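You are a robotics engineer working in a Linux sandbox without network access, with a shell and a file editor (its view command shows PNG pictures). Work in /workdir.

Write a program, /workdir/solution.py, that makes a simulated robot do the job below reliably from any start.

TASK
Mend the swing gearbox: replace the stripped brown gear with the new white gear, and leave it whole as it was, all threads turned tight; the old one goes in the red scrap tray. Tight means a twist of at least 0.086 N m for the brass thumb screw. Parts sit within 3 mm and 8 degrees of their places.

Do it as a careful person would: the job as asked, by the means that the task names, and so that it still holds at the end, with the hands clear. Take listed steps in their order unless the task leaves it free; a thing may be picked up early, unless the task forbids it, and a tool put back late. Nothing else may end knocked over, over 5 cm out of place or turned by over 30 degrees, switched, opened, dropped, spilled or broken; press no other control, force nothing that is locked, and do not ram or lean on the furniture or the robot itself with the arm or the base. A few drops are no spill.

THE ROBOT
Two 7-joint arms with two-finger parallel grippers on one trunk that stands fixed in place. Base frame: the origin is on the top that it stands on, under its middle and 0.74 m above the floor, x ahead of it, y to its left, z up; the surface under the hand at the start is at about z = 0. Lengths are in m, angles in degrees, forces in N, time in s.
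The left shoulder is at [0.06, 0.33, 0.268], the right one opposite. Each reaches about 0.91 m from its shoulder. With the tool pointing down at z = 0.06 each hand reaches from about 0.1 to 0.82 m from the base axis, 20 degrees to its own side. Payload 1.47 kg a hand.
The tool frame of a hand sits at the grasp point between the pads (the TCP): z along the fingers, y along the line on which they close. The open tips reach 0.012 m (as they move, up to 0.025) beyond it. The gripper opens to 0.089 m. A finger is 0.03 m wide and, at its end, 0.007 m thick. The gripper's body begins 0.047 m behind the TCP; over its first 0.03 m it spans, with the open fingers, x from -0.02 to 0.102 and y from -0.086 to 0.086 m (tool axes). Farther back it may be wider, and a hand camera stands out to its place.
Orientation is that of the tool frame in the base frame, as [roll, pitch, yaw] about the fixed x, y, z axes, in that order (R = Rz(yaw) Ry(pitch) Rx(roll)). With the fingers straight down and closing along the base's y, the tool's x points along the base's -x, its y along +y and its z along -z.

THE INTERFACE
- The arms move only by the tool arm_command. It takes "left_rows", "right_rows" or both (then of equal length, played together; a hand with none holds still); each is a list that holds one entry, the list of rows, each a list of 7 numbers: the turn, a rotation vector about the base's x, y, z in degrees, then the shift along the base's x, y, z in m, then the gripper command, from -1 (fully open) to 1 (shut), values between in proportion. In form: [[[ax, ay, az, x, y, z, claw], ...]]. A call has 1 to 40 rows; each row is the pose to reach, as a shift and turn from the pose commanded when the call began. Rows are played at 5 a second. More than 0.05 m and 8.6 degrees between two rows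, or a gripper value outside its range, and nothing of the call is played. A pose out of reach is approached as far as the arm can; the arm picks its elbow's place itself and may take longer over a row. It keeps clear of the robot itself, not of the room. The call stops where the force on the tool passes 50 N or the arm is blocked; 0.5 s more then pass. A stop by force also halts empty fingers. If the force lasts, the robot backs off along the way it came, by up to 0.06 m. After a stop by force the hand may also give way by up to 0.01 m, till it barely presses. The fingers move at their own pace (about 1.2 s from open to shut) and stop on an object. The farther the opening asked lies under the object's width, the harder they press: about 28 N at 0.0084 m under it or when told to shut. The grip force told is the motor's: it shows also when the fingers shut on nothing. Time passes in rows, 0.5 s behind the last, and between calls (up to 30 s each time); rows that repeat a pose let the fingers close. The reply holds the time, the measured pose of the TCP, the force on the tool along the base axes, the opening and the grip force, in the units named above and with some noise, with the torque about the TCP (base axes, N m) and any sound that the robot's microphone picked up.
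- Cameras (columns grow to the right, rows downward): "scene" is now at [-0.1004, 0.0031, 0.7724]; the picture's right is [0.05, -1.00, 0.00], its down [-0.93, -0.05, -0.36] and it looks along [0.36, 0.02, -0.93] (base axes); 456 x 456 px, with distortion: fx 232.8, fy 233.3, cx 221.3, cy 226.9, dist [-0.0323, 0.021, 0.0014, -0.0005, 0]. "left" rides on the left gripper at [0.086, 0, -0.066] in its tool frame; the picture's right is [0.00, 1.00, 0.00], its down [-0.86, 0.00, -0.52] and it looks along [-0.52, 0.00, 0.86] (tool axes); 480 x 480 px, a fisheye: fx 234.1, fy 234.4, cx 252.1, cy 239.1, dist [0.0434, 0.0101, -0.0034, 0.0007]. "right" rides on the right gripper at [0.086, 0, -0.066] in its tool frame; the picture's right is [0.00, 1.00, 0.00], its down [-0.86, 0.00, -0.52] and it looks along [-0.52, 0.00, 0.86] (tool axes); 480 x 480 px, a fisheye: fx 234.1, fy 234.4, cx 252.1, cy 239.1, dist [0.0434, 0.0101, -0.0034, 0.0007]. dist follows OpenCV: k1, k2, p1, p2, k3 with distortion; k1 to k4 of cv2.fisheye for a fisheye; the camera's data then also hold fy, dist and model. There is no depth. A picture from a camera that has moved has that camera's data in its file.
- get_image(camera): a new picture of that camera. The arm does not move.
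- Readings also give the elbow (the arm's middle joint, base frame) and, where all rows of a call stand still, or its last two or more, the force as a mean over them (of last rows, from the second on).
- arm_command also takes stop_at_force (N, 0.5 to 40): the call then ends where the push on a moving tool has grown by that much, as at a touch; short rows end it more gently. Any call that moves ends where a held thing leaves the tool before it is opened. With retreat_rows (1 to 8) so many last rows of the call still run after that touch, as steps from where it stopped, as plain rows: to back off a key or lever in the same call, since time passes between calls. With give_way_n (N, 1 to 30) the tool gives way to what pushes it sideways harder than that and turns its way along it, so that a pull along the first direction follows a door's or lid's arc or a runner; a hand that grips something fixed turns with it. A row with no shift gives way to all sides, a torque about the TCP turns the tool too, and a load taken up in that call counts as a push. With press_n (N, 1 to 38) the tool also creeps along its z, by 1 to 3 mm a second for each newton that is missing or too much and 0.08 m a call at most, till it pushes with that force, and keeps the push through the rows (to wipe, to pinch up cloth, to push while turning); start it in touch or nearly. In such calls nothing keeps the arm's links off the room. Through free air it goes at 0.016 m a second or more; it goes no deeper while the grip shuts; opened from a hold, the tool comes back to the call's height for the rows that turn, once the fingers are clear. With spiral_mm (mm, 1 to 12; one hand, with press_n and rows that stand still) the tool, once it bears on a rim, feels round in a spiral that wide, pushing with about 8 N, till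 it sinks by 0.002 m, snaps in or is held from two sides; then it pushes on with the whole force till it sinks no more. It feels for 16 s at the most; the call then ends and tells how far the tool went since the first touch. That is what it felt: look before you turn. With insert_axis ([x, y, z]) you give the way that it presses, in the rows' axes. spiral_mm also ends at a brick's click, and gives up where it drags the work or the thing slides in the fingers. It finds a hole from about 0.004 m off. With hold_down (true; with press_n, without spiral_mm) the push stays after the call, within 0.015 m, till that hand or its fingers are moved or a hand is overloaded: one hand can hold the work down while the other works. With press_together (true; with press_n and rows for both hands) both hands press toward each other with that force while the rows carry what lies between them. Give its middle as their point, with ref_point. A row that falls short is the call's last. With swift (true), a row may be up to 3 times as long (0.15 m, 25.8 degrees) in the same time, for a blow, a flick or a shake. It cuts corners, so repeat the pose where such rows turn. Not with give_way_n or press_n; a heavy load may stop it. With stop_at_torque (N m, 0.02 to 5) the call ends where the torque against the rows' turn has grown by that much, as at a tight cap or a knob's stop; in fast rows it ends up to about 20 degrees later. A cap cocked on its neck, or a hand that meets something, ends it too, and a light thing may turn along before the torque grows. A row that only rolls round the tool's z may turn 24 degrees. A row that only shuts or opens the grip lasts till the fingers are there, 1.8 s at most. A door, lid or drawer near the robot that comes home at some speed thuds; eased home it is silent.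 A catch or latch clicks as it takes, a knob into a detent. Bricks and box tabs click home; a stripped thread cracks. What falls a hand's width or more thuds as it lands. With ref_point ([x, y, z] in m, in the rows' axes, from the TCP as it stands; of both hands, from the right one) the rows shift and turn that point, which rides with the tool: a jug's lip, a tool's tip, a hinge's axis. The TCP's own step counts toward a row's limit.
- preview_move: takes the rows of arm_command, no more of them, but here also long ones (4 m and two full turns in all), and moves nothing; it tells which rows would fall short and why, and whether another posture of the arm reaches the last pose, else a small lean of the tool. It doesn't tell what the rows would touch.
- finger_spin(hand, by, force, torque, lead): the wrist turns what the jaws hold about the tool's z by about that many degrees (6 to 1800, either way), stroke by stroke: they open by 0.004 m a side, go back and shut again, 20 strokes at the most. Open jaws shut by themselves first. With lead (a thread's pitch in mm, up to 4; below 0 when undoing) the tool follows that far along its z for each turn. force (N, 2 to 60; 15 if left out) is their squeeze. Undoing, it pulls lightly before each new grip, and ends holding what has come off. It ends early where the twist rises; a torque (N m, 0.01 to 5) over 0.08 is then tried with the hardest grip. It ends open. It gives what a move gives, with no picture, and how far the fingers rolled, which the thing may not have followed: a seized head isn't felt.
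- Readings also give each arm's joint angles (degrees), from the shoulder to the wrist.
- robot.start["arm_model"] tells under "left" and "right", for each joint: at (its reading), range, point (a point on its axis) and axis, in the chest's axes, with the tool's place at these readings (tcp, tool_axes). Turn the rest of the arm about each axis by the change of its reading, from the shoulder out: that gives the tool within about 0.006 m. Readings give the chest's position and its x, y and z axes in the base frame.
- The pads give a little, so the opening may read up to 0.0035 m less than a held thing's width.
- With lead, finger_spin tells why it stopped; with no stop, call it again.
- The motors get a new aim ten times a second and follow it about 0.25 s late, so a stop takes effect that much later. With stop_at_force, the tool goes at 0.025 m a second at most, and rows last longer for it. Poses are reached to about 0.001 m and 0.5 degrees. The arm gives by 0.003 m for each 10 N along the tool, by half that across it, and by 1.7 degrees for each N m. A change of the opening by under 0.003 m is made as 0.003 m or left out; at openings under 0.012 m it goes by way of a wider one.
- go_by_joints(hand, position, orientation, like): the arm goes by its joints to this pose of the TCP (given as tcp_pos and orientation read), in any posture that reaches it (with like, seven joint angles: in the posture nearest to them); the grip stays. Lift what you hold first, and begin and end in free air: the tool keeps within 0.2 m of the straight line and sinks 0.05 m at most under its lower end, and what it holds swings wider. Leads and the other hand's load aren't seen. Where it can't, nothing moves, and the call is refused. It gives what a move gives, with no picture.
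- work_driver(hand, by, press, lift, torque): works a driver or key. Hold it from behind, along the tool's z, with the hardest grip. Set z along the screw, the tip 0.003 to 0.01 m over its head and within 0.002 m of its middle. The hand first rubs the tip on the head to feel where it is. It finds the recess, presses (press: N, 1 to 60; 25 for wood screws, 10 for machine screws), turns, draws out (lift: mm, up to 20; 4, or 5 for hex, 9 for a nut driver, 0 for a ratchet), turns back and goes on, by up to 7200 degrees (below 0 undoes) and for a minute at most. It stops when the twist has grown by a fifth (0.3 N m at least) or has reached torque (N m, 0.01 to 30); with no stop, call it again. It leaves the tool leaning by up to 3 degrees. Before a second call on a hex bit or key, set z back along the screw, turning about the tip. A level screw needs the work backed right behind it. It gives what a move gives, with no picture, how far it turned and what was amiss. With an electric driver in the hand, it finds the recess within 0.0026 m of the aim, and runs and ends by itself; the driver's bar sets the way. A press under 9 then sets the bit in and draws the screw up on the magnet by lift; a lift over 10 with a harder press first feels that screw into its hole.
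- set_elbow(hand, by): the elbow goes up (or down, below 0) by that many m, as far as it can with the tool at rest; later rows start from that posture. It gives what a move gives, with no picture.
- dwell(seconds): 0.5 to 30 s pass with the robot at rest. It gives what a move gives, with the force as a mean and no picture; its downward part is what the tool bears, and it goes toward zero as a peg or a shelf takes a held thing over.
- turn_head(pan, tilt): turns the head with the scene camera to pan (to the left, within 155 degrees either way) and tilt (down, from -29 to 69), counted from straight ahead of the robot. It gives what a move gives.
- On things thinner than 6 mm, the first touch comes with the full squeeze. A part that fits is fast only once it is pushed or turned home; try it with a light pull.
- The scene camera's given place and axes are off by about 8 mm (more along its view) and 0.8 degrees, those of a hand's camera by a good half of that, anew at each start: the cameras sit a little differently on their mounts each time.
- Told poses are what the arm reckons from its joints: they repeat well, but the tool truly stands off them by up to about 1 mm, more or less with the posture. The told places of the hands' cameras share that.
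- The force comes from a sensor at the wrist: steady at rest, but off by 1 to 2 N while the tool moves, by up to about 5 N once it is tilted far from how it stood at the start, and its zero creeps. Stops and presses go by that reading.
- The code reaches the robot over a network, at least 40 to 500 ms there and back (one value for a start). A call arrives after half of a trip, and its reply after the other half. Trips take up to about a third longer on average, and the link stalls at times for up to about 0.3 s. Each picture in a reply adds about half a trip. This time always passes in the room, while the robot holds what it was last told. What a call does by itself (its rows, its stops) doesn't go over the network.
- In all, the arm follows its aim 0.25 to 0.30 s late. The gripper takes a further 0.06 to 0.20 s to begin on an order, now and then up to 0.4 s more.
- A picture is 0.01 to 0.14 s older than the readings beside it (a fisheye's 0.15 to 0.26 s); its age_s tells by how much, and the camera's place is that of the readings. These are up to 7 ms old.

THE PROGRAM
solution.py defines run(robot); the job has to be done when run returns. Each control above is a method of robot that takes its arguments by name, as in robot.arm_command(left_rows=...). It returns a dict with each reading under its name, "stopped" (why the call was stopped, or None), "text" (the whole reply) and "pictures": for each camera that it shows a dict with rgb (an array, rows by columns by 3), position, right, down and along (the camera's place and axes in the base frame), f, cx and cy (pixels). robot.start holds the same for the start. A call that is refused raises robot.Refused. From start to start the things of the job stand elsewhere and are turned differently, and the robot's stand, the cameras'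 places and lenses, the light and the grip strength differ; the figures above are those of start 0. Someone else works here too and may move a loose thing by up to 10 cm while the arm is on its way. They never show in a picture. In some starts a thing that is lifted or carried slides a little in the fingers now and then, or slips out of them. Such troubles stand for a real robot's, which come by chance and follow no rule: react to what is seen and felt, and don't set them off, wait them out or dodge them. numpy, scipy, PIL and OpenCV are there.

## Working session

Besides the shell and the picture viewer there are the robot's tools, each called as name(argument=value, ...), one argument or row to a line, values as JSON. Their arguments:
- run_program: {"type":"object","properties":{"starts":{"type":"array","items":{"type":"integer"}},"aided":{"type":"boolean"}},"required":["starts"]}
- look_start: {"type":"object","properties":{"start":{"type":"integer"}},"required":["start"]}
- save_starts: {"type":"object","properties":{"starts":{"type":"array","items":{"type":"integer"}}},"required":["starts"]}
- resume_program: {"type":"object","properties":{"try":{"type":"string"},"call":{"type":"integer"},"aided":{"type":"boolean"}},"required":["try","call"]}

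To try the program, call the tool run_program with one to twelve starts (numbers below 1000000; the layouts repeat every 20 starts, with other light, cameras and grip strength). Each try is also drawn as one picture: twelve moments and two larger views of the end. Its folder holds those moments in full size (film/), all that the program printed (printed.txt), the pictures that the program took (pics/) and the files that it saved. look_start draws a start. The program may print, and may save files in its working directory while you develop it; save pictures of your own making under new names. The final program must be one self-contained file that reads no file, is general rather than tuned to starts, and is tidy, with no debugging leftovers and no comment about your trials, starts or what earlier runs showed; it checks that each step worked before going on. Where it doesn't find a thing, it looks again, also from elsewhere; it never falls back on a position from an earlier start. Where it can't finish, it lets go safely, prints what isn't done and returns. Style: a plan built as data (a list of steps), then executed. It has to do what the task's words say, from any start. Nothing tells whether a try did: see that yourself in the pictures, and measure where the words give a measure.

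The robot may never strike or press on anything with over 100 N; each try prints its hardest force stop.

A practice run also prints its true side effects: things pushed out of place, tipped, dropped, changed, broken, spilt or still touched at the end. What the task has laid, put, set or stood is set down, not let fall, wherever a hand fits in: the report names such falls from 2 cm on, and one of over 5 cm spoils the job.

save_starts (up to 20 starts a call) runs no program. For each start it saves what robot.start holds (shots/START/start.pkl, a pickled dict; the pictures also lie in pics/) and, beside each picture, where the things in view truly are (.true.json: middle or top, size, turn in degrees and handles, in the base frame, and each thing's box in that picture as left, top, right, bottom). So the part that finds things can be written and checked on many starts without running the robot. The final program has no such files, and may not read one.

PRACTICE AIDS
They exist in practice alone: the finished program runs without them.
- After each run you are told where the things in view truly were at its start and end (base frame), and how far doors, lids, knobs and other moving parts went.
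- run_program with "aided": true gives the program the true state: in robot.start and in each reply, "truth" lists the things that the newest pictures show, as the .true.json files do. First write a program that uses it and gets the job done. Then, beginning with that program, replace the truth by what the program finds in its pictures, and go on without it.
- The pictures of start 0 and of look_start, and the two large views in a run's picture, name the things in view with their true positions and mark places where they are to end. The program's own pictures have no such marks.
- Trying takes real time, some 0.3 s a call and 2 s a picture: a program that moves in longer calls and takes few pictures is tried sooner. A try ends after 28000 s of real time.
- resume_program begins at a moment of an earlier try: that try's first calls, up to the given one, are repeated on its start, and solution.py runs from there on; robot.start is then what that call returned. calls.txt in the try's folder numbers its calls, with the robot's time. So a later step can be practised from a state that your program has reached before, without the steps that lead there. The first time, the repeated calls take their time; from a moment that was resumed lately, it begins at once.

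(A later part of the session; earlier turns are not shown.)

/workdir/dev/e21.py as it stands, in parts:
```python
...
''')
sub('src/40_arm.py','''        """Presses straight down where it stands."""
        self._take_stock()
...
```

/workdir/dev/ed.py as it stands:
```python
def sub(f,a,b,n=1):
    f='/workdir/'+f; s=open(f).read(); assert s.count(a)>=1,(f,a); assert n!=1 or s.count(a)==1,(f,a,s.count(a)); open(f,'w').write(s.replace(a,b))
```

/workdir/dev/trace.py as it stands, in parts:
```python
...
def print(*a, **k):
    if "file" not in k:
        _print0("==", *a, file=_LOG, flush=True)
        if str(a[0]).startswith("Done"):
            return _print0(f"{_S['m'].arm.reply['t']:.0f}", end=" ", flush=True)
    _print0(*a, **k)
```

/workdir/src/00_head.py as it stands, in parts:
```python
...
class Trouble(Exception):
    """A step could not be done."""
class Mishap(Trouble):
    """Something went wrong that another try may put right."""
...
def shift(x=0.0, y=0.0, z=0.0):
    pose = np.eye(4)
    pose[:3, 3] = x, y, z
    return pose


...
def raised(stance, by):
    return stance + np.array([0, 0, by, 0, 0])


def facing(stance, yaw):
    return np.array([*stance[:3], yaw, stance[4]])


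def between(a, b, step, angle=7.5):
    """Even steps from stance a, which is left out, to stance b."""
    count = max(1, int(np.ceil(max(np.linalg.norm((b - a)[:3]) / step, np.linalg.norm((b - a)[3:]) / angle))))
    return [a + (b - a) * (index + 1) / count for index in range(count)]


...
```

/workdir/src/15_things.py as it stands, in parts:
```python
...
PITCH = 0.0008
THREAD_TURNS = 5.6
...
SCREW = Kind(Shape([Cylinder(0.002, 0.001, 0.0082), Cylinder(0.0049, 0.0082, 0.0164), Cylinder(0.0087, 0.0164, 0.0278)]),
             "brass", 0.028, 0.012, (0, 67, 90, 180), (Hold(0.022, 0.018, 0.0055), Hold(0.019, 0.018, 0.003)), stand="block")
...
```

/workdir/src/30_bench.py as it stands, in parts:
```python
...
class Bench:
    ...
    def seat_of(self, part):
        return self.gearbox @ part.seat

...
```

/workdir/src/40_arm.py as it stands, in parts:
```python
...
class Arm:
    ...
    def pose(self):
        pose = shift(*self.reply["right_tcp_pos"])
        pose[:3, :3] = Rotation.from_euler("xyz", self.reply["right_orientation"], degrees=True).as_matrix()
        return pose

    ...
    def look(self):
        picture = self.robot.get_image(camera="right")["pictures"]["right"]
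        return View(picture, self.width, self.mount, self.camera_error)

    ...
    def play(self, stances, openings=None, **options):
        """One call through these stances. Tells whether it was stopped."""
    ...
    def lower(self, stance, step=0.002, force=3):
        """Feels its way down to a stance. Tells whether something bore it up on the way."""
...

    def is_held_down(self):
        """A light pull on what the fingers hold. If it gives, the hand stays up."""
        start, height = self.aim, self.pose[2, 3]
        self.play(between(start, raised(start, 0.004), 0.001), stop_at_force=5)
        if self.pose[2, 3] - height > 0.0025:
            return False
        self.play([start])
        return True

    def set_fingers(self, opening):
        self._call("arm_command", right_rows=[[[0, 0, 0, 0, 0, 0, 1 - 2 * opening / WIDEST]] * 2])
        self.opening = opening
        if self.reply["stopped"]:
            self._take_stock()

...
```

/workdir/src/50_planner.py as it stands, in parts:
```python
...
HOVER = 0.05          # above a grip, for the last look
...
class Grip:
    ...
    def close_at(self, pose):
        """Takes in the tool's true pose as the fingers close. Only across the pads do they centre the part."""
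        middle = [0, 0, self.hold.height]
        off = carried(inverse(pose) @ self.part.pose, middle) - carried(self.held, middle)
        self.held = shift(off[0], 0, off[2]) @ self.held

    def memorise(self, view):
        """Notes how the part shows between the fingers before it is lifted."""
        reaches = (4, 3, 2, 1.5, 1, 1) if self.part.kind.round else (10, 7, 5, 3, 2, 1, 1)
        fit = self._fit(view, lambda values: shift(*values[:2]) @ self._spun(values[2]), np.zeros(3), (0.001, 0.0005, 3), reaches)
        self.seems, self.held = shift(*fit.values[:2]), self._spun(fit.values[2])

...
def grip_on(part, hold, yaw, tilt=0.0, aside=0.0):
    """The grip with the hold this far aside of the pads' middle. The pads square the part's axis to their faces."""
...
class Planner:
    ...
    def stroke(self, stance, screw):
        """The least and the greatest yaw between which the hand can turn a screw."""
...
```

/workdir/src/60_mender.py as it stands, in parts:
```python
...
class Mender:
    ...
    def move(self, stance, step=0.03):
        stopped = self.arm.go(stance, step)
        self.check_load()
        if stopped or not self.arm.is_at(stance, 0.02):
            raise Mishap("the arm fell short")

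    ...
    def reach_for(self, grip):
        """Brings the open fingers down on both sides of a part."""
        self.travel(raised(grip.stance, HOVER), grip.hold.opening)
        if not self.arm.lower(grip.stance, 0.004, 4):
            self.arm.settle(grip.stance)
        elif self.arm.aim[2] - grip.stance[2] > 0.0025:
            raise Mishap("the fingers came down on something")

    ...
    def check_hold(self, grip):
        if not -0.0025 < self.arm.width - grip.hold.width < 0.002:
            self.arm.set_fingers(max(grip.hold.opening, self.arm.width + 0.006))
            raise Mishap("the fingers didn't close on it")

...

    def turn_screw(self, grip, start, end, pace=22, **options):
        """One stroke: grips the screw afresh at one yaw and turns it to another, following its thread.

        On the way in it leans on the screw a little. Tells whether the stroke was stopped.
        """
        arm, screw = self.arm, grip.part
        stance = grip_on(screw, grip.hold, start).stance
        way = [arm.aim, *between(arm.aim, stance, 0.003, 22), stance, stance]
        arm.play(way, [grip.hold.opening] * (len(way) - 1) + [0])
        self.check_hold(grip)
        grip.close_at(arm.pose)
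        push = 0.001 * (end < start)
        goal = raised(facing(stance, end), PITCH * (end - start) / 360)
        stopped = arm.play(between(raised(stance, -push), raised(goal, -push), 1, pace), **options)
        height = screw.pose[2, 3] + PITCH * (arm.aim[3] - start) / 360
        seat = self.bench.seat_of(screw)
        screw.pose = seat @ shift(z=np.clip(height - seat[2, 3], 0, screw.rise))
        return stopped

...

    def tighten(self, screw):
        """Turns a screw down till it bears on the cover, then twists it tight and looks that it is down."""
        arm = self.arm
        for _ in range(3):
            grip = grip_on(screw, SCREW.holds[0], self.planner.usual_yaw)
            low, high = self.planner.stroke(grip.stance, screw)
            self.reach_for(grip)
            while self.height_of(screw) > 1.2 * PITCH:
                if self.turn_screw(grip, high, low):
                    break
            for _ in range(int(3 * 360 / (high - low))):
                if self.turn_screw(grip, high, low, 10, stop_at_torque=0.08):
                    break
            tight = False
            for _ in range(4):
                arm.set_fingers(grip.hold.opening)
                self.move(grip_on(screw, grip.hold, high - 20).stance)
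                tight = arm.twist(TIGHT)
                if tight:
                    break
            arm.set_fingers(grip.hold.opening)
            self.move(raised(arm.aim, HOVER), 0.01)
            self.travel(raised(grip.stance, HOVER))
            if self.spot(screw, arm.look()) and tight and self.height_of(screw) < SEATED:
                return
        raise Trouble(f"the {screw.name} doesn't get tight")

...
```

```bash
cd /workdir; grep -n "" runs/018_start37/trace.txt | sed -n '/\[10[0-9]\]/,/\[15[0-9]\]/p' | cut -c1-260 | head -80
```

```text
137:   [100] t213.4 arm_command n7  p[281.6, -220.1, 113.2] o[179.9, -0.3, 179.7] F[-8.4, -2.2, 5.2] Tz-0.01 w0.0179 
138:   [101] look
139:  memorise (0.0s) ('near screw', [-1.4, 0.0, 41.5], 'seems', [-0.9, -0.1], 89.7, 'ERR [-0.9, 0.0, -0.1] true yaw 6.0 tilt 1')
140:   [102] t215.3 arm_command n5 {'stop_at_force': 5} p[281.9, -219.9, 114.9] o[-180.0, -0.3, 179.7] F[-5.8, -2.3, -1.1] Tz-0.01 w0.0179 
141:   [103] t216.2 arm_command n1  p[282.0, -219.8, 113.1] o[-180.0, -0.3, 179.7] F[-8.4, -3.0, 3.8] Tz-0.01 w0.0179 
142:   [104] t220.6 arm_command n10  p[285.0, -218.8, 113.2] o[179.9, 0.7, 29.3] F[-0.3, 0.2, 0.1] Tz-0.01 w0.0179 
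143:   [105] t222.6 arm_command n7  p[281.7, -219.9, 113.1] o[-179.9, -0.1, 179.6] F[-8.5, -1.5, 4.9] Tz-0.01 w0.0179 
144:   [106] look
145:  memorise (0.0s) ('near screw', [-1.6, 0.0, 41.7], 'seems', [-0.9, 0.1], 89.6, 'ERR [-0.7, -0.1, -0.3] true yaw 158.0 tilt 1')
146:   [107] t224.5 arm_command n5 {'stop_at_force': 5} p[281.7, -219.8, 114.6] o[-179.8, -0.2, 179.6] F[-6.2, -2.3, -1.2] Tz0.0 w0.0179 
147:   [108] t225.4 arm_command n1  p[281.8, -219.7, 113.2] o[-179.8, -0.2, 179.6] F[-8.1, -3.0, 3.7] Tz-0.01 w0.0179 
148:   [109] t229.8 arm_command n10  p[284.5, -219.0, 112.9] o[-180.0, 0.6, 29.2] F[-0.1, -0.1, 0.1] Tz0.0 w0.0179 
149:   [110] t231.8 arm_command n7  p[282.0, -219.9, 113.1] o[-179.9, -0.2, 179.5] F[-5.9, -2.6, 4.1] Tz-0.02 w0.0179 
150:   [111] look
151:  memorise (0.0s) ('near screw', [-1.1, 0.0, 41.4], 'seems', [-0.7, 0.4], 89.5, 'ERR [-1.0, 0.0, -0.0] true yaw -51.0 tilt 1')
152:   [112] t233.7 arm_command n5 {'stop_at_force': 5} p[281.9, -219.6, 114.9] o[-179.8, -0.2, 179.5] F[-4.5, -3.4, -1.0] Tz0.0 w0.0179 
153:   [113] t234.6 arm_command n1  p[281.9, -219.7, 113.0] o[180.0, -0.2, 179.6] F[-4.9, -1.6, 1.1] Tz0.0 w0.0179 
154:   [114] t238.9 arm_command n10  p[284.6, -218.7, 112.9] o[180.0, 0.6, 29.5] F[-0.2, 0.0, 0.0] Tz-0.01 w0.0176 
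155:   [115] t241.0 arm_command n7  p[281.7, -220.0, 113.1] o[-179.8, 0.1, 179.6] F[-9.0, -3.8, 6.0] Tz-0.02 w0.0176 
156:   [116] look
157:  memorise (0.0s) ('near screw', [-1.3, 0.0, 41.4], 'seems', [-0.7, 0.3], 89.8, 'ERR [-1.1, -0.1, 0.1] true yaw 99.0 tilt 0')
158:   [117] t242.9 arm_command n5 {'stop_at_force': 5} p[281.5, -219.6, 115.0] o[-179.8, 0.1, 179.8] F[-5.7, -2.5, -1.2] Tz-0.02 w0.0176 
159:   [118] t243.8 arm_command n1  p[281.7, -219.5, 112.9] o[-179.8, 0.1, 179.8] F[-7.9, -3.2, 3.4] Tz-0.02 w0.0176 
160:   [119] t247.9 arm_command n10  p[284.5, -218.9, 113.3] o[180.0, 0.5, 29.3] F[-0.2, -0.3, 0.5] Tz-0.01 w0.0179 
161:   [120] t250.1 arm_command n7  p[281.4, -219.7, 113.3] o[-179.7, -0.1, 179.7] F[-9.1, -3.6, 5.5] Tz-0.01 w0.0179 
162:   [121] look
163:  memorise (0.0s) ('near screw', [-1.2, 0.0, 41.8], 'seems', [-1.2, 0.3], 89.8, 'ERR [-1.3, 0.1, -0.3] true yaw -109.0 tilt 1')
164:   [122] t252.1 arm_command n5 {'stop_at_force': 5} p[281.4, -219.8, 115.0] o[-179.7, 0.0, 179.9] F[-5.9, -2.4, -0.9] Tz0.0 w0.0179 
165:   [123] t253.0 arm_command n1  p[281.3, -219.6, 113.4] o[-179.7, -0.1, 179.8] F[-8.1, -3.3, 3.8] Tz-0.01 w0.0179 
166:   [124] t257.3 arm_command n10  p[284.2, -219.3, 113.5] o[-180.0, 0.6, 29.3] F[0.0, -0.3, -0.1] Tz-0.01 w0.0179 
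167:   [125] t259.4 arm_command n7  p[282.3, -219.8, 113.4] o[-180.0, 0.1, 179.5] F[-6.3, -2.6, 3.8] Tz-0.02 w0.0179 
168:   [126] look
169:  memorise (0.0s) ('near screw', [-0.7, 0.0, 42.0], 'seems', [-0.7, 0.2], 89.5, 'ERR [-1.1, 0.2, 0.9] true yaw 41.0 tilt 0')
170:   [127] t261.3 arm_command n5 {'stop_at_force': 5} p[282.0, -219.8, 115.3] o[-180.0, 0.1, 179.5] F[-4.1, -3.2, -1.0] Tz-0.02 w0.0179 
171:   [128] t262.2 arm_command n1  p[281.9, -219.8, 113.5] o[179.9, 0.2, 179.5] F[-5.7, -1.9, 3.9] Tz-0.01 w0.0179 
172:   [129] t266.7 arm_command n10  p[284.4, -218.9, 113.3] o[179.8, 0.6, 29.1] F[-0.2, -0.1, -0.3] Tz-0.01 w0.0176 
173:   [130] t268.8 arm_command n7  p[281.8, -219.7, 113.2] o[-179.9, 0.1, 179.7] F[-6.2, -3.1, 4.0] Tz-0.02 w0.0176 
174:   [131] look
175:  memorise (0.0s) ('near screw', [-1.0, 0.0, 41.8], 'seems', [-0.8, 0.2], 89.7, 'ERR [-1.0, 0.4, -0.2] true yaw -168.0 tilt 0')
176:   [132] t270.7 arm_command n5 {'stop_at_force': 5} p[281.7, -220.0, 114.5] o[-179.9, 0.0, 179.8] F[-5.6, -0.8, -1.1] Tz-0.01 w0.0176 
177:   [133] t271.6 arm_command n1  p[282.0, -219.8, 112.9] o[-179.8, 0.1, 179.7] F[-5.6, -3.8, 2.3] Tz-0.01 w0.0176 
178:   [134] t275.9 arm_command n10  p[284.7, -218.9, 113.1] o[179.9, 0.5, 29.1] F[-0.2, -0.3, 0.0] Tz-0.01 w0.0179 
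179:   [135] t278.0 arm_command n7  p[281.9, -219.6, 113.1] o[-179.6, -0.1, 179.8] F[-8.9, -4.0, 5.2] Tz-0.02 w0.0179 
180:   [136] look
181:  memorise (0.0s) ('near screw', [-1.3, 0.0, 41.6], 'seems', [-0.4, 0.2], 89.8, 'ERR [-1.1, 0.2, -0.1] true yaw -17.0 tilt 1')
182:   [137] t279.9 arm_command n5 {'stop_at_force': 5} p[281.8, -219.5, 115.0] o[-179.6, -0.1, 179.9] F[-6.6, -3.0, -1.4] Tz0.0 w0.0179 
183:   [138] t280.8 arm_command n1  p[285.6, -218.5, 116.6] o[180.0, 0.6, 179.5] F[-1.4, -0.6, 6.5] Tz0.0 w0.0179 
184:   [139] t285.2 arm_command n10  p[284.7, -219.3, 112.7] o[-179.9, 0.4, 29.4] F[-0.1, -0.1, 0.0] Tz-0.01 w0.0 heard: thud
185:   [140] t286.9 arm_command n2  p[284.7, -219.3, 112.6] o[-179.9, 0.4, 29.4] F[-0.1, -0.1, -0.2] Tz-0.01 w0.028 
186:== The near screw: the fingers didn't close on it. Trying again.
187:   [141] t288.6 arm_command n5  p[284.8, -219.2, 133.0] o[-179.9, 0.4, 29.4] F[-0.2, 0.0, -0.2] Tz-0.01 w0.028 
188:   [143] t289.7 arm_command n1  p[283.6, -219.3, 148.3] o[179.8, 0.1, 29.4] F[-0.6, -0.2, 0.1] Tz-0.01 w0.028 
189:   [144] t292.1 arm_command n8  p[282.9, -269.3, 147.5] o[179.9, 0.3, 89.7] F[-0.3, 0.1, -0.1] Tz-0.01 w0.0501 
190:   [145] t293.0 arm_command n1  p[283.0, -268.6, 130.4] o[179.9, 0.2, 89.7] F[-0.2, -0.1, 0.0] Tz0.0 w0.0501 
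191:   [146] look
192:  find near screw loose merit 1.69 at [155.5, -256.8, 1.6] lean 67 heading 140.1 ERR [-0.4, 1.5, 0.1] true yaw -90.0 tilt 67
193:   [148] t296.9 arm_command n12  p[233.5, -218.8, 130.3] o[-179.9, -0.2, -0.3] F[-0.2, -0.2, -0.1] Tz-0.01 w0.0501 
194:   [149] look
195:  find near screw loose merit 1.42 at [157.7, -256.2, 1.6] lean 67 heading 138.4 ERR [2.1, 2.3, 0.1] true yaw -90.0 tilt 67
196:   [151] look
```

```bash
cd /workdir; awk '/\[15[0-9]\]/{f=1} f{print} /\[21[5-9]\]/{exit}' runs/018_start21/trace.txt | cut -c1-260
```

```text
   [150] t309.0 arm_command n1  p[361.4, -20.2, 112.8] o[-179.4, -0.3, -159.4] F[-5.5, -4.9, 3.3] Tz-0.01 w0.0176 
   [151] t313.3 arm_command n10  p[364.6, -17.7, 113.0] o[-180.0, 0.3, 50.6] F[0.9, -0.4, 0.5] Tz0.0 w0.018 
   [152] t315.3 arm_command n7  p[361.4, -20.3, 113.1] o[-179.7, -0.3, -159.3] F[-4.8, -5.2, 3.3] Tz-0.02 w0.018 
   [153] look
  memorise (0.0s) ('far screw', [-1.6, 0.0, 41.5], 'seems', [-1.2, 0.5], 110.7, 'ERR [-0.3, 0.1, -0.7] true yaw 162.0 tilt 1')
   [154] t317.1 arm_command n5 {'stop_at_force': 5} p[361.2, -20.2, 114.1] o[-179.6, -0.4, -159.3] F[-3.6, -4.8, -0.9] Tz-0.01 w0.018 
   [155] t317.9 arm_command n1  p[361.3, -20.0, 112.9] o[-179.6, -0.3, -159.3] F[-5.7, -6.9, 4.3] Tz-0.02 w0.018 
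   [156] t322.3 arm_command n10  p[364.2, -17.6, 113.5] o[179.9, 0.4, 50.4] F[2.2, -1.7, 1.0] Tz0.0 w0.018 
   [157] t324.3 arm_command n7  p[361.4, -20.1, 113.2] o[-179.6, -0.3, -159.5] F[-6.1, -7.1, 5.5] Tz-0.02 w0.018 
   [158] look
  memorise (0.0s) ('far screw', [-1.4, 0.0, 42.0], 'seems', [-1.4, 0.5], 110.5, 'ERR [-0.3, 0.0, -1.2] true yaw -45.0 tilt 1')
   [159] t326.0 arm_command n5 {'stop_at_force': 5} p[361.3, -20.3, 114.9] o[-179.7, -0.3, -159.4] F[-3.8, -4.1, -0.4] Tz-0.01 w0.018 
   [160] t326.8 arm_command n1  p[361.4, -20.1, 113.1] o[-179.6, -0.3, -159.5] F[-5.7, -7.5, 4.8] Tz-0.02 w0.018 
   [161] t331.1 arm_command n10  p[364.3, -17.6, 113.2] o[-179.9, 0.5, 50.6] F[1.0, -0.9, 0.6] Tz0.0 w0.018 
   [162] t333.1 arm_command n7  p[361.5, -20.2, 112.8] o[-179.6, -0.3, -159.4] F[-6.2, -7.1, 5.6] Tz-0.02 w0.018 
   [163] look
  memorise (0.0s) ('far screw', [-1.5, 0.0, 41.7], 'seems', [-1.3, 0.5], 110.6, 'ERR [-0.2, 0.1, -1.1] true yaw 108.0 tilt 1')
   [164] t334.9 arm_command n5 {'stop_at_force': 5} p[361.6, -20.1, 114.5] o[-179.6, -0.4, -159.5] F[-3.7, -5.5, -0.6] Tz-0.02 w0.018 
   [165] t335.7 arm_command n1  p[361.3, -20.1, 113.2] o[-179.6, -0.3, -159.4] F[-5.5, -5.7, 4.6] Tz-0.01 w0.018 
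   [166] t340.2 arm_command n10  p[364.3, -17.8, 112.8] o[179.9, 0.5, 50.6] F[2.4, -1.6, 0.6] Tz0.0 w0.0176 
   [167] t342.2 arm_command n7  p[361.5, -20.1, 112.9] o[-179.6, -0.3, -159.4] F[-5.3, -5.7, 3.4] Tz-0.02 w0.0176 
   [168] look
  memorise (0.0s) ('far screw', [-1.3, 0.0, 41.3], 'seems', [-1.1, 0.5], 110.6, 'ERR [-0.3, 0.1, -0.9] true yaw -100.0 tilt 1')
   [169] t344.0 arm_command n5 {'stop_at_force': 5} p[361.5, -20.4, 114.6] o[-179.7, -0.3, -159.4] F[-3.7, -4.0, -0.4] Tz-0.02 w0.0176 
   [170] t344.9 arm_command n1  p[361.5, -20.1, 112.9] o[-179.5, -0.3, -159.4] F[-5.3, -7.0, 4.1] Tz-0.02 w0.0176 
   [171] t349.1 arm_command n10  p[364.6, -17.3, 113.2] o[-179.9, 0.5, 50.3] F[1.3, -1.0, 0.7] Tz-0.01 w0.0176 
   [172] t351.1 arm_command n7  p[361.2, -20.4, 113.0] o[-179.7, -0.2, -159.5] F[-6.2, -7.0, 5.2] Tz-0.02 w0.0176 
   [173] look
  memorise (0.0s) ('far screw', [-1.9, 0.0, 41.7], 'seems', [-1.0, 0.5], 110.6, 'ERR [-0.3, 0.2, -0.8] true yaw 53.0 tilt 1')
   [174] t352.9 arm_command n5 {'stop_at_force': 5} p[361.0, -20.3, 114.1] o[-179.7, -0.3, -159.5] F[-3.7, -5.8, -1.0] Tz-0.02 w0.0176 
   [175] t353.7 arm_command n1  p[361.2, -20.4, 113.1] o[-179.7, -0.3, -159.5] F[-6.2, -7.6, 5.5] Tz-0.02 w0.0176 
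   [176] t357.8 arm_command n10  p[364.5, -17.4, 113.0] o[180.0, 0.5, 50.4] F[1.2, -0.8, 0.3] Tz0.0 w0.018 
   [177] t359.8 arm_command n7  p[361.2, -20.2, 113.1] o[-179.6, -0.3, -159.3] F[-6.5, -6.7, 5.7] Tz-0.02 w0.018 
   [178] look
  memorise (0.0s) ('far screw', [-1.7, 0.0, 41.5], 'seems', [-1.1, 0.5], 110.7, 'ERR [-0.4, 0.2, -0.8] true yaw -153.0 tilt 1')
   [179] t361.7 arm_command n5 {'stop_at_force': 5} p[361.2, -20.2, 114.5] o[-179.7, -0.3, -159.2] F[-3.9, -3.8, -0.3] Tz-0.01 w0.018 
   [180] t362.5 arm_command n1  p[361.4, -20.2, 112.8] o[-179.5, -0.4, -159.3] F[-5.2, -7.1, 4.0] Tz-0.02 w0.018 
   [181] t366.8 arm_command n10  p[364.5, -17.4, 112.7] o[-179.9, 0.4, 50.6] F[1.1, -0.1, 0.2] Tz0.0 w0.018 
   [182] t368.8 arm_command n7  p[361.1, -20.3, 112.8] o[-179.7, -0.4, -159.4] F[-5.4, -6.9, 3.6] Tz-0.03 w0.018 
   [183] look
  memorise (0.0s) ('far screw', [-1.8, 0.0, 41.2], 'seems', [-1.1, 0.5], 110.8, 'ERR [-0.6, 0.1, -0.7] true yaw 0.0 tilt 1')
   [184] t370.6 arm_command n5 {'stop_at_force': 5} p[361.1, -20.4, 114.2] o[-179.7, -0.4, -159.1] F[-3.9, -5.2, -0.6] Tz-0.02 w0.018 
   [185] t371.4 arm_command n1  p[361.1, -20.1, 112.8] o[-179.7, -0.3, -159.2] F[-5.5, -7.0, 4.1] Tz-0.02 w0.018 
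   [186] t375.7 arm_command n10  p[364.8, -17.2, 113.0] o[-180.0, 0.5, 50.4] F[1.2, -1.2, 0.5] Tz0.0 w0.018 
   [187] t377.7 arm_command n7  p[361.1, -20.5, 113.1] o[-179.8, -0.5, -159.2] F[-8.1, -6.6, 6.5] Tz-0.02 w0.018 
   [188] look
  memorise (0.0s) ('far screw', [-2.1, 0.0, 41.5], 'seems', [-1.0, 0.5], 110.8, 'ERR [-0.2, 0.4, -0.6] true yaw 153.0 tilt 1')
   [189] t380.0 arm_command n5 {'stop_at_force': 5} p[361.0, -20.4, 113.4] o[-179.8, -0.7, -159.1] F[0.0, 0.4, 0.2] Tz-0.01 w0.018 stopped in row 5 (right hand): the force on the tool changed by as much as was asked; the commanded pose now lies on the row's li
   [190] t380.8 arm_command n1  p[361.1, -20.5, 113.1] o[-179.9, -0.6, -159.6] F[-4.8, -2.9, 1.7] Tz-0.01 w0.018 
   [191] t382.6 arm_command n2  p[361.1, -20.6, 113.0] o[-179.9, -0.6, -159.6] F[0.4, 0.2, 0.1] Tz-0.01 w0.0276 
== The far screw: it didn't come off its thread. Trying again.
   [192] t384.1 arm_command n4  p[362.9, -18.8, 133.8] o[-179.8, -0.1, -159.6] F[0.2, -0.1, 0.1] Tz-0.01 w0.0276 
   [194] t385.1 arm_command n1  p[363.8, -18.4, 149.1] o[179.8, 0.4, -160.2] F[0.2, 0.0, 0.4] Tz-0.02 w0.0276 
   [195] t388.7 arm_command n15  p[363.6, -68.6, 149.1] o[180.0, -0.2, 90.1] F[0.1, 0.2, 0.0] Tz0.0 w0.0496 
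   [196] t389.5 arm_command n1  p[363.1, -69.3, 129.7] o[-179.9, -0.2, 90.3] F[0.2, 0.0, -0.2] Tz0.0 w0.0496 
   [197] look
  find far screw seat merit 2.29 at [363.1, -18.9, 71.5] lean 0 heading 0.3 ERR [0.1, 1.1, 0.5] true yaw 152.0 tilt 0
  choose_grip (0.0s) ('far screw', [363.1, -18.9, 113.3], [-89.7, 0.0], 0.018, 'block')
   [199] t391.5 arm_command n2  p[363.5, -69.0, 163.4] o[180.0, -0.2, 90.3] F[0.1, -0.1, 0.1] Tz-0.01 w0.0496 
   [200] t392.5 arm_command n2  p[363.8, -17.9, 163.3] o[-180.0, 0.4, 90.3] F[0.1, 0.2, 0.1] Tz-0.01 w0.0276 
   [201] look
  find far screw seat merit 2.21 at [363.3, -18.8, 71.5] lean 0 heading 0.3 ERR [0.3, 1.2, 0.5] true yaw 152.0 tilt 0
  choose_grip (0.0s) ('far screw', [363.3, -18.8, 113.3], [-89.7, 0.0], 0.018, 'block')
   [203] t394.0 arm_command n1  p[363.5, -18.7, 163.4] o[179.9, 0.3, 90.3] F[0.2, 0.2, 0.0] Tz-0.01 w0.0276 
   [204] t397.2 arm_command n13 {'stop_at_force': 4} p[363.0, -19.1, 113.0] o[-180.0, -0.2, 90.3] F[0.3, -0.1, 0.7] Tz-0.01 w0.0276 
   [205] t398.0 arm_command n1  p[362.7, -19.3, 112.8] o[-180.0, -0.2, 90.3] F[0.1, 0.3, 0.7] Tz0.0 w0.0276 
   [206] t398.8 arm_command n1  p[363.7, -19.1, 112.9] o[-180.0, -0.2, 90.3] F[0.2, 0.3, 0.7] Tz0.0 w0.0276 
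   [207] t399.6 arm_command n1  p[363.2, -18.3, 113.3] o[-180.0, 0.3, 90.3] F[0.8, 0.2, 0.5] Tz-0.01 w0.0276 
   [208] t400.4 arm_command n1  p[363.2, -18.6, 113.2] o[179.9, 0.3, 90.3] F[0.8, 0.3, 0.4] Tz-0.01 w0.0276 
  stroke (0.1s) (np.float64(-129.72146529298203), np.float64(20.27853470701797))
   [209] t403.0 arm_command n5  p[363.7, -18.6, 113.9] o[-179.9, -0.1, 50.1] F[0.4, -0.1, 0.3] Tz-0.01 w0.0176 
   [210] t405.1 arm_command n7  p[362.6, -20.0, 113.8] o[-179.8, -0.5, -159.6] F[-2.1, -2.7, 2.1] Tz-0.01 w0.0176 
   [211] look
  memorise (0.0s) ('far screw', [-0.4, 0.0, 42.4], 'seems', [-1.2, 0.5], 110.4, 'ERR [-0.6, -0.0, -0.7] true yaw -56.0 tilt 0')
   [212] t406.8 arm_command n5 {'stop_at_force': 5} p[363.4, -18.5, 117.8] o[180.0, -0.2, -159.9] F[0.4, 0.3, 0.2] Tz-0.01 w0.0176 
   [214] t408.5 arm_command n4  p[363.8, -19.0, 145.1] o[-180.0, -0.2, -160.0] F[0.8, -0.2, -0.4] Tz-0.01 w0.0176 
   [215] t412.1 arm_command n15  p[368.3, -304.3, 145.5] o[-179.9, -0.2, 90.5] F[0.7, 0.1, -0.1] Tz-0.01 w0.0176 
```

```bash
cd /workdir; cat > dev/side.py <<'E'
import sys,re,glob,numpy as np
for d in sys.argv[1:]:
  for f in sorted(glob.glob(f'/workdir/runs/{d}*/trace.txt')):
    step=0; S={}; pulls={}
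    for l in open(f):
        if l.startswith('== Done'): step+=1
        m=re.search(r'arm_command n(\d+) (\{.*\})? ?p\[(.*?)\] o\[(.*?)\] F\[(.*?)\] Tz\S+ w(\S+)',l)
        if m and step in (2,3,9,11,12,13) and 0.016<float(m.group(6))<0.019:
            p=np.array(m.group(3).split(','),float); F=np.array(m.group(5).split(','),float)
            if p[2]<120 and p[2]>100: S.setdefault(step,[]).append(np.hypot(*F[:2]))
            if m.group(2) and "'stop_at_force': 5" in m.group(2): pulls[step]=pulls.get(step,0)+1
    print(f.split('/')[-2],' '.join(f"s{k}:{np.percentile(v,75):4.1f}/{max(v):4.1f}({pulls.get(k,'')})" for k,v in S.items()))
E
python3 dev/side.py 016 017 018
```

```text
016_start1 s2: 2.6/ 3.5(2) s3: 2.0/ 3.1(1) s9: 3.0/ 3.3(1) s11: 2.3/ 4.9(1) s12: 2.8/ 3.6() s13: 2.9/ 3.8()
016_start10 s2: 3.0/ 4.8(2) s3: 1.9/ 2.8(2) s9: 2.0/ 2.2(1) s11: 2.2/ 3.6(1) s12: 2.3/ 4.4() s13: 2.1/ 2.5()
016_start11 s2: 1.3/ 3.2(2) s3: 0.6/ 3.4(2) s9: 2.6/ 3.0(1) s11: 1.6/ 2.9(1) s12: 1.7/ 2.7() s13: 3.4/ 4.4()
016_start12 s2: 1.2/ 3.1(2) s3: 1.9/ 4.7(3) s9: 2.8/ 3.0(1) s11: 2.2/ 2.6(1) s12: 2.4/ 3.1() s13: 2.6/ 3.0()
016_start15 s2: 2.2/ 3.1(2) s3: 1.9/ 2.9(3)
016_start17 s2: 4.5/12.1(7) s3: 2.3/ 3.1(2) s9: 1.7/ 2.8(1) s11: 4.4/ 5.5(1) s12: 2.0/ 3.9() s13: 3.1/ 3.9()
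016_start19 s2: 2.7/11.6(5) s3: 2.6/ 6.7(2) s9: 3.0/ 3.6(1) s11: 3.0/ 4.2(1) s12: 1.9/ 2.7() s13: 1.3/ 3.3()
016_start2 s2: 3.4/ 6.0(2) s3: 0.7/ 1.8(2) s9: 1.9/ 3.8(1) s11: 3.9/ 4.3(1) s12: 2.5/ 3.3() s13: 1.7/ 3.7()
016_start4 s2: 0.8/ 1.6(2) s3: 3.5/ 4.5(2) s9: 3.3/ 4.2(1) s11: 3.1/ 4.9(1) s12: 1.6/ 2.3() s13: 3.4/ 3.8()
016_start6 s2: 4.1/ 8.0(4) s3: 2.9/ 3.6(2) s9: 2.4/ 3.6(1) s11: 3.4/ 3.6(1) s12: 4.9/ 5.8() s13: 3.6/ 4.3()
016_start7 s2: 2.2/ 4.5(2) s3: 3.0/ 4.1(4) s9: 3.4/ 4.3(1) s11: 4.5/ 5.8(1) s12: 4.0/ 5.6() s13: 2.6/ 3.9()
016_start8 s2: 3.7/ 6.4(2) s3: 5.6/ 9.6(5) s9: 4.2/ 8.5(1) s11: 4.7/ 6.1(1) s12: 3.2/ 3.9() s13: 4.2/ 5.0()
017_start0 s2: 1.2/ 4.1(2) s3: 3.6/ 5.0(2) s9: 3.8/ 4.5(1) s11: 3.1/ 3.8(1) s12: 2.2/ 2.5() s13: 2.7/ 3.7()
017_start12 s2: 3.8/ 5.3(2) s3: 0.7/ 3.0(1) s9: 3.9/ 5.5(1) s11: 1.3/ 2.1(1) s12: 2.8/ 5.7() s13: 3.2/ 4.7()
017_start13 s2: 2.9/ 9.3(3) s3: 2.5/ 3.0(2) s9: 4.9/ 7.0(1) s11: 4.5/ 7.1(1) s12: 3.5/ 8.0() s13: 4.9/ 6.1()
017_start15 s2: 1.5/ 2.5(2) s3: 1.0/ 2.0(2) s9: 1.2/ 1.9(1) s11: 2.1/ 3.1(1) s12: 2.1/ 2.4() s13: 1.8/ 2.4()
017_start16 s2: 2.6/ 3.0(2) s3: 1.2/ 3.0(2) s9: 3.8/ 9.1(1) s11: 4.8/ 9.5(1) s12: 3.4/ 4.1() s13: 4.2/ 5.5()
017_start3 s2: 2.8/ 5.3(2) s3: 4.1/ 7.0(4) s9: 1.7/ 2.2(1) s11: 6.4/ 8.6(1) s12: 4.6/ 6.1() s13: 4.7/ 6.1()
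017_start5 s2: 1.6/ 2.9(2)
017_start9 s2: 3.5/ 5.7(2) s3: 2.6/ 3.2(2) s9: 1.4/ 2.7(1) s11: 4.9/ 6.7(1) s12: 3.7/ 4.6() s13: 2.2/ 2.7()
018_start21 s2: 3.1/ 4.8(1) s3: 7.6/10.4(12) s9: 3.8/ 5.6(1) s11: 3.0/ 3.7(1) s12: 3.9/ 5.0() s13: 5.9/ 7.1()
018_start22 s2: 1.4/ 2.3(2) s3: 3.0/ 6.2(2)
018_start24 s2: 3.0/ 5.6(2) s3: 2.5/ 3.1(2) s9: 0.6/ 0.9(1)
018_start25 s2: 2.3/ 3.3(3)
018_start26 s2: 4.4/12.9(6) s3: 3.3/ 3.9(2) s9: 1.6/ 2.7(1) s11: 2.0/ 2.4(1) s12: 2.5/ 4.4() s13: 2.1/ 3.6()
018_start27 s2: 2.9/10.9(5)
018_start28 s2: 3.5/ 4.3(2) s3: 3.0/ 5.8(2)
018_start31 s2: 1.0/ 3.2(2) s3: 3.3/ 4.1(2)
018_start32 s2: 4.0/ 6.9(5) s3: 3.1/ 4.0(2)
018_start37 s2: 6.7/ 9.8(10)
```

```bash
cd /workdir; awk '/Done: pull the knob/{f=1} f{print} /\[80\]/{exit}' runs/018_start37/trace.txt | cut -c1-200
```

```text
== Done: pull the knob off.
  choose_grip (0.1s) ('near screw', [283.2, -219.3, 108.8], [-90.2, 0.0], 0.018, 'block')
   [55] t101.6 arm_command n4  p[178.1, -164.7, 159.7] o[179.9, -0.2, -0.2] F[-0.2, 0.1, -0.2] Tz-0.01 w0.0496 
   [56] t104.8 arm_command n13  p[283.3, -219.1, 158.3] o[-179.6, 0.0, 90.0] F[0.1, 0.0, -0.4] Tz0.0 w0.0283 
   [57] look
  find near screw seat merit 2.08 at [283.2, -219.3, 67.0] lean 0 heading -0.2 ERR [0.2, 0.7, 0.0] true yaw -90.0 tilt 0
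  choose_grip (0.0s) ('near screw', [283.2, -219.3, 108.8], [-90.2, 0.0], 0.018, 'block')
   [59] t106.5 arm_command n1  p[283.9, -219.7, 159.2] o[179.8, 0.1, 89.9] F[0.0, -0.1, -0.2] Tz0.0 w0.0283 
   [60] t109.8 arm_command n13 {'stop_at_force': 4} p[282.8, -219.0, 107.9] o[179.9, 0.1, 89.9] F[-0.1, -0.2, -0.2] Tz0.0 w0.0283 
   [61] t110.7 arm_command n1  p[282.7, -218.8, 109.1] o[179.8, 0.1, 89.9] F[0.1, -0.2, -0.2] Tz-0.01 w0.0283 
   [62] t111.5 arm_command n1  p[284.0, -219.2, 108.8] o[-179.7, 0.0, 89.9] F[0.0, 0.2, -0.1] Tz-0.01 w0.0283 
   [63] t112.4 arm_command n1  p[282.7, -219.9, 109.0] o[-179.7, 0.0, 89.9] F[0.1, 0.0, -0.1] Tz0.0 w0.0283 
   [64] t113.4 arm_command n1  p[282.6, -218.9, 109.0] o[179.8, 0.1, 89.4] F[-0.1, 0.1, -0.1] Tz0.0 w0.0283 
  stroke (0.1s) (np.float64(-150.19788779277874), np.float64(-0.1978877927787437))
   [65] t116.1 arm_command n6  p[283.5, -219.5, 108.5] o[179.9, 0.0, 29.8] F[-0.2, -0.5, 0.2] Tz0.03 w0.0179 
   [66] t118.2 arm_command n7  p[282.0, -219.9, 108.8] o[-179.9, -0.2, -179.8] F[-3.5, -3.1, 2.8] Tz-0.01 w0.0176 
   [67] t122.6 arm_command n10  p[283.6, -219.5, 108.5] o[180.0, 0.1, 29.8] F[0.6, -0.9, -0.1] Tz0.01 w0.0176 
   [68] t124.6 arm_command n7  p[282.0, -219.9, 108.7] o[-179.8, -0.1, 180.0] F[-3.7, -2.9, 2.6] Tz-0.02 w0.0176 
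   [69] t128.6 arm_command n10  p[283.9, -219.5, 109.6] o[180.0, 0.3, 29.9] F[0.4, -1.0, -0.3] Tz-0.02 w0.0179 
   [70] t130.7 arm_command n7  p[281.8, -220.1, 110.1] o[-179.7, -0.5, -179.8] F[-6.1, -1.5, 3.5] Tz-0.03 w0.0179 
   [71] t135.2 arm_command n10  p[283.8, -219.4, 109.5] o[-180.0, 0.2, 29.7] F[1.3, -2.1, -0.1] Tz-0.01 w0.0179 
   [72] t137.2 arm_command n7  p[282.0, -219.9, 109.9] o[-179.8, -0.5, -179.6] F[-5.9, -1.2, 3.9] Tz-0.03 w0.0179 
   [73] t141.6 arm_command n10  p[283.8, -219.5, 109.8] o[179.9, 0.1, 30.0] F[0.9, -1.4, -0.2] Tz0.01 w0.0176 
   [74] t143.7 arm_command n7  p[282.0, -220.0, 110.1] o[-179.9, -0.4, -179.8] F[-5.6, -1.8, 3.8] Tz-0.02 w0.0176 
   [75] t147.7 arm_command n10  p[283.6, -219.3, 110.1] o[179.9, 0.1, 29.9] F[1.1, -1.8, -0.1] Tz-0.01 w0.0179 
   [76] t149.8 arm_command n7  p[281.8, -219.8, 110.6] o[-179.8, -0.1, -179.9] F[-3.3, -3.1, 2.3] Tz0.0 w0.0179 
   [77] t154.2 arm_command n10  p[283.5, -219.5, 110.3] o[179.9, 0.0, 29.8] F[0.6, -0.4, 0.2] Tz-0.01 w0.0179 
   [78] t156.3 arm_command n7  p[281.8, -219.9, 110.5] o[-179.9, -0.3, 179.9] F[-3.2, -3.0, 2.6] Tz-0.02 w0.0179 
   [79] t160.7 arm_command n10  p[283.6, -219.6, 110.1] o[180.0, 0.1, 29.6] F[1.1, -1.9, 0.2] Tz-0.02 w0.0176 
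   [80] t162.8 arm_command n7  p[281.8, -220.0, 110.7] o[-179.8, -0.3, -179.9] F[-4.0, -2.8, 2.4] Tz-0.03 w0.0176 
```

```bash
cd /workdir/dev; cp -r ../src src_018; python3 - <<'E'
from ed import sub
sub('src/40_arm.py','''    def is_held_down(self):''','''    def give_way(self):
        """Lets the next moves give way to the sideways push that the tool feels now."""
        push = np.clip(self.reply["right_wrist_force"][:2], -6, 6)
        self.commanded = shift(*-0.00013 * push) @ self.commanded

    def is_held_down(self):''')
s=open('/workdir/src/60_mender.py').read()
a=s.index('    def turn_screw('); b=s.index('    def tighten(')
new='''    def regrip(self, grip, yaw):
        """Opens the fingers, turns the hand round a screw to this yaw and grips it afresh."""
        arm = self.arm
        stance = grip_on(grip.part, grip.hold, yaw).stance
        way = [arm.aim, *between(arm.aim, stance, 0.003, 22), stance, stance]
        arm.play(way, [grip.hold.opening] * (len(way) - 1) + [0])
        self.check_hold(grip)
        grip.close_at(arm.pose)

    def turn_screw(self, screw, yaw, pace=22, **options):
        """Turns the gripped screw till the hand faces this yaw, following its thread. Tells whether that was stopped.

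        On the way in it leans on the screw a little. A push from the side shows that the hand is off the screw's axis.
        """
        arm, start = self.arm, self.arm.aim
        first = raised(start, -0.001 * (yaw < start[3]))
        stopped = arm.play(between(first, raised(facing(first, yaw), PITCH * (yaw - start[3]) / 360), 1, pace), **options)
        if not stopped:
            arm.give_way()
        height = self.height_of(screw) + PITCH * (arm.aim[3] - start[3]) / 360
        screw.pose = self.bench.seat_of(screw) @ shift(z=np.clip(height, 0, screw.rise))
        return stopped

    def height_of(self, part):
        return part.pose[2, 3] - self.bench.seat_of(part)[2, 3]

    def unscrew(self, grip):
        """Turns a screw out till a light pull lifts it. Each pull is made with a fresh grip, so that it doesn't jam."""
        screw = grip.part
        low, high = self.planner.stroke(grip.stance, screw)
        for _ in range(int(360 * (THREAD_TURNS + 4) / (high - low))):
            self.regrip(grip, low)
            if self.height_of(screw) > screw.rise - 0.2 * PITCH:
                grip.memorise(self.arm.look())
                screw.firm = self.arm.is_held_down()
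                if not screw.firm:
                    return
            self.turn_screw(screw, high)
        self.arm.set_fingers(grip.hold.opening)
        raise Mishap("it didn't come off its thread")

    def start_thread(self, screw):
        """Turns a screw in by a turn or so, till it withstands a light pull."""
        grip = grip_on(screw, SCREW.holds[0], self.planner.usual_yaw)
        low, high = self.planner.stroke(grip.stance, screw)
        self.reach_for(grip)
        self.regrip(grip, high)
        for _ in range(3):
            for _ in range(int(np.ceil(400 / (high - low)))):
                self.turn_screw(screw, low)
                self.regrip(grip, high)
            screw.firm = self.arm.is_held_down()
            if screw.firm:
                break
            self.arm.lower(raised(self.arm.aim, -0.008))
            screw.pose = self.bench.seat_of(screw) @ shift(z=screw.rise)
        self.arm.set_fingers(grip.hold.opening)
        self.move(raised(self.arm.aim, HOVER), 0.01)
        if not screw.firm:
            raise Trouble(f"the {screw.name} doesn't catch its thread")

'''
s=s[:a]+new+s[b:]
s=s.replace('''            while self.height_of(screw) > 1.2 * PITCH:
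                if self.turn_screw(grip, high, low):
                    break
            for _ in range(int(3 * 360 / (high - low))):
                if self.turn_screw(grip, high, low, 10, stop_at_torque=0.08):
                    break
''','''            while self.height_of(screw) > 1.2 * PITCH:
                self.regrip(grip, high)
                if self.turn_screw(screw, low):
                    break
            for _ in range(int(3 * 360 / (high - low))):
                self.regrip(grip, high)
                if self.turn_screw(screw, low, 10, stop_at_torque=0.08):
                    break
''')
open('/workdir/src/60_mender.py','w').write(s)
E
cd ..; python3 dev/sum.py 018_start22 018_start32 | cut -c1-240
```

```text
#### 018_start22
 s0 [21]   measure_gearbox (1.2s) (6, 0.73, [323.3, -119.4], 0.26, [0.6, -1.5, -2.5], 'ERR [0.3, 0.6, 0.0] true yaw -90.0 tilt 0')
 s4  [183] t346.6 arm_command n2  p[175.8, 29.1, 161.9] o[-180.0, -0.2, 90.4] F[-0.3, -0.1, 0.0] Tz0.01 w0.0357 heard: thud
 s4 [184] == DROP cover from [176.0, 29.0, 131.0] rel [-147.0, 149.0, 131.0] -> [([175.0, 25.0, 9.0], 0)]
 s4 [184] == The cover: it slipped out of the fingers. Trying again.
 s4 [201]   find_fallen (2.1s) ('cover', 3, 'merit 1.79 at [172.5, 38.0, 8.5] lean 0 az 8 ERR [-0.5, -0.1, -0.5] true yaw -82.0 tilt 0')
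 s6 [247] == DROP white gear from [186.0, -126.0, 64.0] rel [-137.0, -7.0, 64.0] -> [([198.0, -120.0, 13.0], 0)]
 s6 [247] == The white gear: it slipped out of the fingers. Trying again.
 s6 [264]   find_fallen (4.2s) ('white gear', 3, 'merit 1.67 at [198.3, -119.8, 13.0] lean 0 az -1 ERR [0.3, 0.2, 0.0] true yaw -90.0 tilt 0')
 s7 [311] == DROP cover from [284.0, -79.0, 136.0] rel [-39.0, 41.0, 136.0] -> [([195.0, 281.0, 9.0], 0)]
 s7 [311] == The cover: it slipped out of the fingers. Trying again.
 s7 [317]   find cover None
 s7 [320]   find cover seat merit 1.50 at [323.0, -119.5, 68.1] lean 0 heading -0.4 ERR [127.9, -413.8, 67.6] true yaw 9.0 tilt 0
 s8 [323]   find cover None
 s8 [323] == Stopped: the cover isn't on the gearbox.
 s8 [323] == Not done: put the far screw in; start the far screw's thread; put the near screw in; start the near screw's thread; tighten the near screw; tighten the far screw; put the knob on; press the knob home; check the work.
 steps done 8
#### 018_start32
 s0 [21]   measure_gearbox (1.2s) (6, 0.78, [322.3, -20.0], -0.31, [0.5, 0.5, 7.6], 'ERR [-0.7, 0.0, 0.0] true yaw -90.0 tilt 0')
 s4 [196] == DROP cover from [144.0, 90.0, 132.0] rel [-178.0, 110.0, 132.0] -> [([147.0, 81.0, 9.0], 0)]
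 s4 [196] == The cover: it slipped out of the fingers. Trying again.
 s4 [214]   find_fallen (1.5s) ('cover', 3, 'merit 1.79 at [144.4, 93.6, 8.5] lean 0 az 12 ERR [0.1, -0.4, -0.5] true yaw -78.0 tilt 0')
 s6 [257] == DROP white gear from [315.0, -168.0, 64.0] rel [-7.0, -148.0, 64.0] -> [([318.0, -165.0, 13.0], 0)]
 s6 [257] == The white gear: it slipped out of the fingers. Trying again.
 s6 [274]   find_fallen (4.6s) ('white gear', 3, 'merit 1.72 at [316.8, -165.3, 13.0] lean 0 az -0 ERR [-1.2, -0.3, 0.0] true yaw 152.0 tilt 0')
 s7 [320] == DROP cover from [281.0, 6.0, 135.0] rel [-41.0, 26.0, 135.0] -> [([53.0, 99.0, 9.0], 180)]
 s7 [320] == The cover: it slipped out of the fingers. Trying again.
 s7 [326]   find cover seat merit 1.47 at [322.4, -19.8, 69.0] lean 0 heading -0.4 ERR [269.3, -132.1, 68.5] true yaw -113.0 tilt 180
 s8 [329]   find cover None
 s8 [329] == Stopped: the cover isn't on the gearbox.
 s8 [329] == Not done: put the far screw in; start the far screw's thread; put the near screw in; start the near screw's thread; tighten the near screw; tighten the far screw; put the knob on; press the knob home; check the work.
 steps done 8
```

```bash
cd /workdir; cat > dev/merits.py <<'E'
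import sys,re,glob,numpy as np
S={}
for d in sys.argv[1:]:
  for f in sorted(glob.glob(f'/workdir/runs/{d}*/trace.txt')):
    step=0
    for l in open(f):
        if l.startswith('== Done'): step+=1
        m=re.search(r"find (.*) (loose|block|seat|fallen) merit (\S+) at \[([^\]]*)\].*?(ERR \[([^\]]*)\].*tilt (\d+))?$",l.strip())
        if m and step>0:
            e=max(abs(float(x)) for x in m.group(6).split(',')) if m.group(6) else 999
            S.setdefault((m.group(1).replace('near ','').replace('far ',''),m.group(2),e<5),[]).append((float(m.group(3)),f.split('/')[-2],step,e))
for k in sorted(S):
    v=sorted(S[k]); ms=[x[0] for x in v]
    print(k,len(v),'min',ms[:6],'med',np.median(ms),'max',ms[-1], '' if k[2] else v[-6:])
E
python3 dev/merits.py 014 015 016 017 018
```

```text
('brown gear', 'fallen', True) 1 min [2.05] med 2.05 max 2.05 
('brown gear', 'loose', True) 65 min [1.3, 1.45, 1.45, 1.45, 1.45, 1.46] med 1.7 max 1.9 
('brown gear', 'seat', True) 31 min [1.83, 1.92, 1.93, 1.95, 1.97, 1.97] med 2.06 max 2.19 
('cover', 'fallen', False) 14 min [2.09, 2.1, 2.11, 2.12, 2.13, 2.13] med 2.19 max 2.24 [(2.23, '018_start31', 4, 12.1), (2.23, '018_start31', 4, 12.1), (2.23, '018_start31', 4, 12.1), (2.23, '018_start31', 4, 12.1), (2.24, '018_start31', 4, 12.1), (2.24, '018_start31', 4, 12.1)]
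('cover', 'fallen', True) 5 min [2.23, 2.24, 2.26, 2.27, 2.41] med 2.26 max 2.41 
('cover', 'loose', False) 3 min [1.28, 1.53, 1.86] med 1.53 max 1.86 [(1.28, '018_start24', 4, 16.5), (1.53, '015_start4', 4, 11.5), (1.86, '017_start12', 7, 59.4)]
('cover', 'loose', True) 65 min [1.27, 1.62, 1.67, 1.69, 1.7, 1.74] med 1.82 max 1.95 
('cover', 'seat', False) 4 min [1.47, 1.5, 1.83, 1.84] med 1.665 max 1.84 [(1.47, '018_start32', 7, 269.3), (1.5, '018_start22', 7, 413.8), (1.83, '018_start21', 8, 11.3), (1.84, '018_start21', 7, 11.9)]
('cover', 'seat', True) 112 min [2.1, 2.1, 2.11, 2.12, 2.12, 2.13] med 2.24 max 2.31 
('knob', 'loose', True) 71 min [1.76, 1.8, 1.85, 1.91, 1.92, 1.92] med 2.0 max 2.06 
('knob', 'seat', True) 90 min [2.24, 2.25, 2.25, 2.25, 2.25, 2.26] med 2.32 max 2.39 
('scrap tray', 'loose', True) 50 min [1.3, 1.36, 1.36, 1.38, 1.52, 1.62] med 1.88 max 2.05 
('screw', 'block', False) 2 min [1.95, 2.17] med 2.06 max 2.17 [(1.95, '018_start24', 3, 8.0), (2.17, '018_start24', 8, 8.0)]
('screw', 'block', True) 128 min [1.92, 2.01, 2.03, 2.09, 2.1, 2.11] med 2.24 max 2.45 
('screw', 'fallen', False) 8 min [1.69, 1.74, 1.76, 1.87, 1.91, 2.06] med 1.8900000000000001 max 2.24 [(1.76, '015_start4', 2, 6.9), (1.87, '015_start4', 2, 16.0), (1.91, '015_start4', 2, 6.9), (2.06, '018_start24', 3, 18.0), (2.09, '018_start24', 3, 15.4), (2.24, '018_start24', 3, 18.0)]
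('screw', 'fallen', True) 51 min [1.97, 1.98, 2.03, 2.04, 2.08, 2.1] med 2.22 max 2.4 
('screw', 'loose', False) 22 min [1.1, 1.15, 1.2, 1.2, 1.22, 1.35] med 1.4249999999999998 max 1.61 [(1.56, '017_start9', 8, 10.0), (1.57, '018_start26', 3, 22.9), (1.58, '015_start2', 3, 22.6), (1.58, '015_start4', 2, 5.6), (1.58, '017_start13', 8, 10.0), (1.61, '015_start4', 2, 5.7)]
('screw', 'loose', True) 58 min [1.32, 1.37, 1.38, 1.4, 1.42, 1.43] med 1.78 max 2.01 
('screw', 'seat', False) 1 min [2.01] med 2.01 max 2.01 [(2.01, '018_start24', 8, 8.0)]
('screw', 'seat', True) 230 min [1.71, 1.95, 1.95, 1.95, 1.96, 1.97] med 2.225 max 2.43 
('screw block', 'loose', False) 1 min [1.47] med 1.47 max 1.47 [(1.47, '018_start25', 2, 10.8)]
('screw block', 'loose', True) 94 min [1.22, 1.44, 1.53, 1.57, 1.59, 1.59] med 2.05 max 2.18 
('white gear', 'fallen', True) 7 min [2.03, 2.07, 2.1, 2.12, 2.13, 2.18] med 2.12 max 2.19 
('white gear', 'loose', False) 2 min [1.13, 1.15] med 1.14 max 1.15 [(1.13, '015_start2', 6, 342.4), (1.15, '015_start2', 6, 396.0)]
('white gear', 'loose', True) 49 min [1.57, 1.63, 1.64, 1.64, 1.65, 1.65] med 1.77 max 1.95 
('white gear', 'seat', True) 29 min [1.96, 2.05, 2.07, 2.07, 2.09, 2.1] med 2.17 max 2.35 
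```

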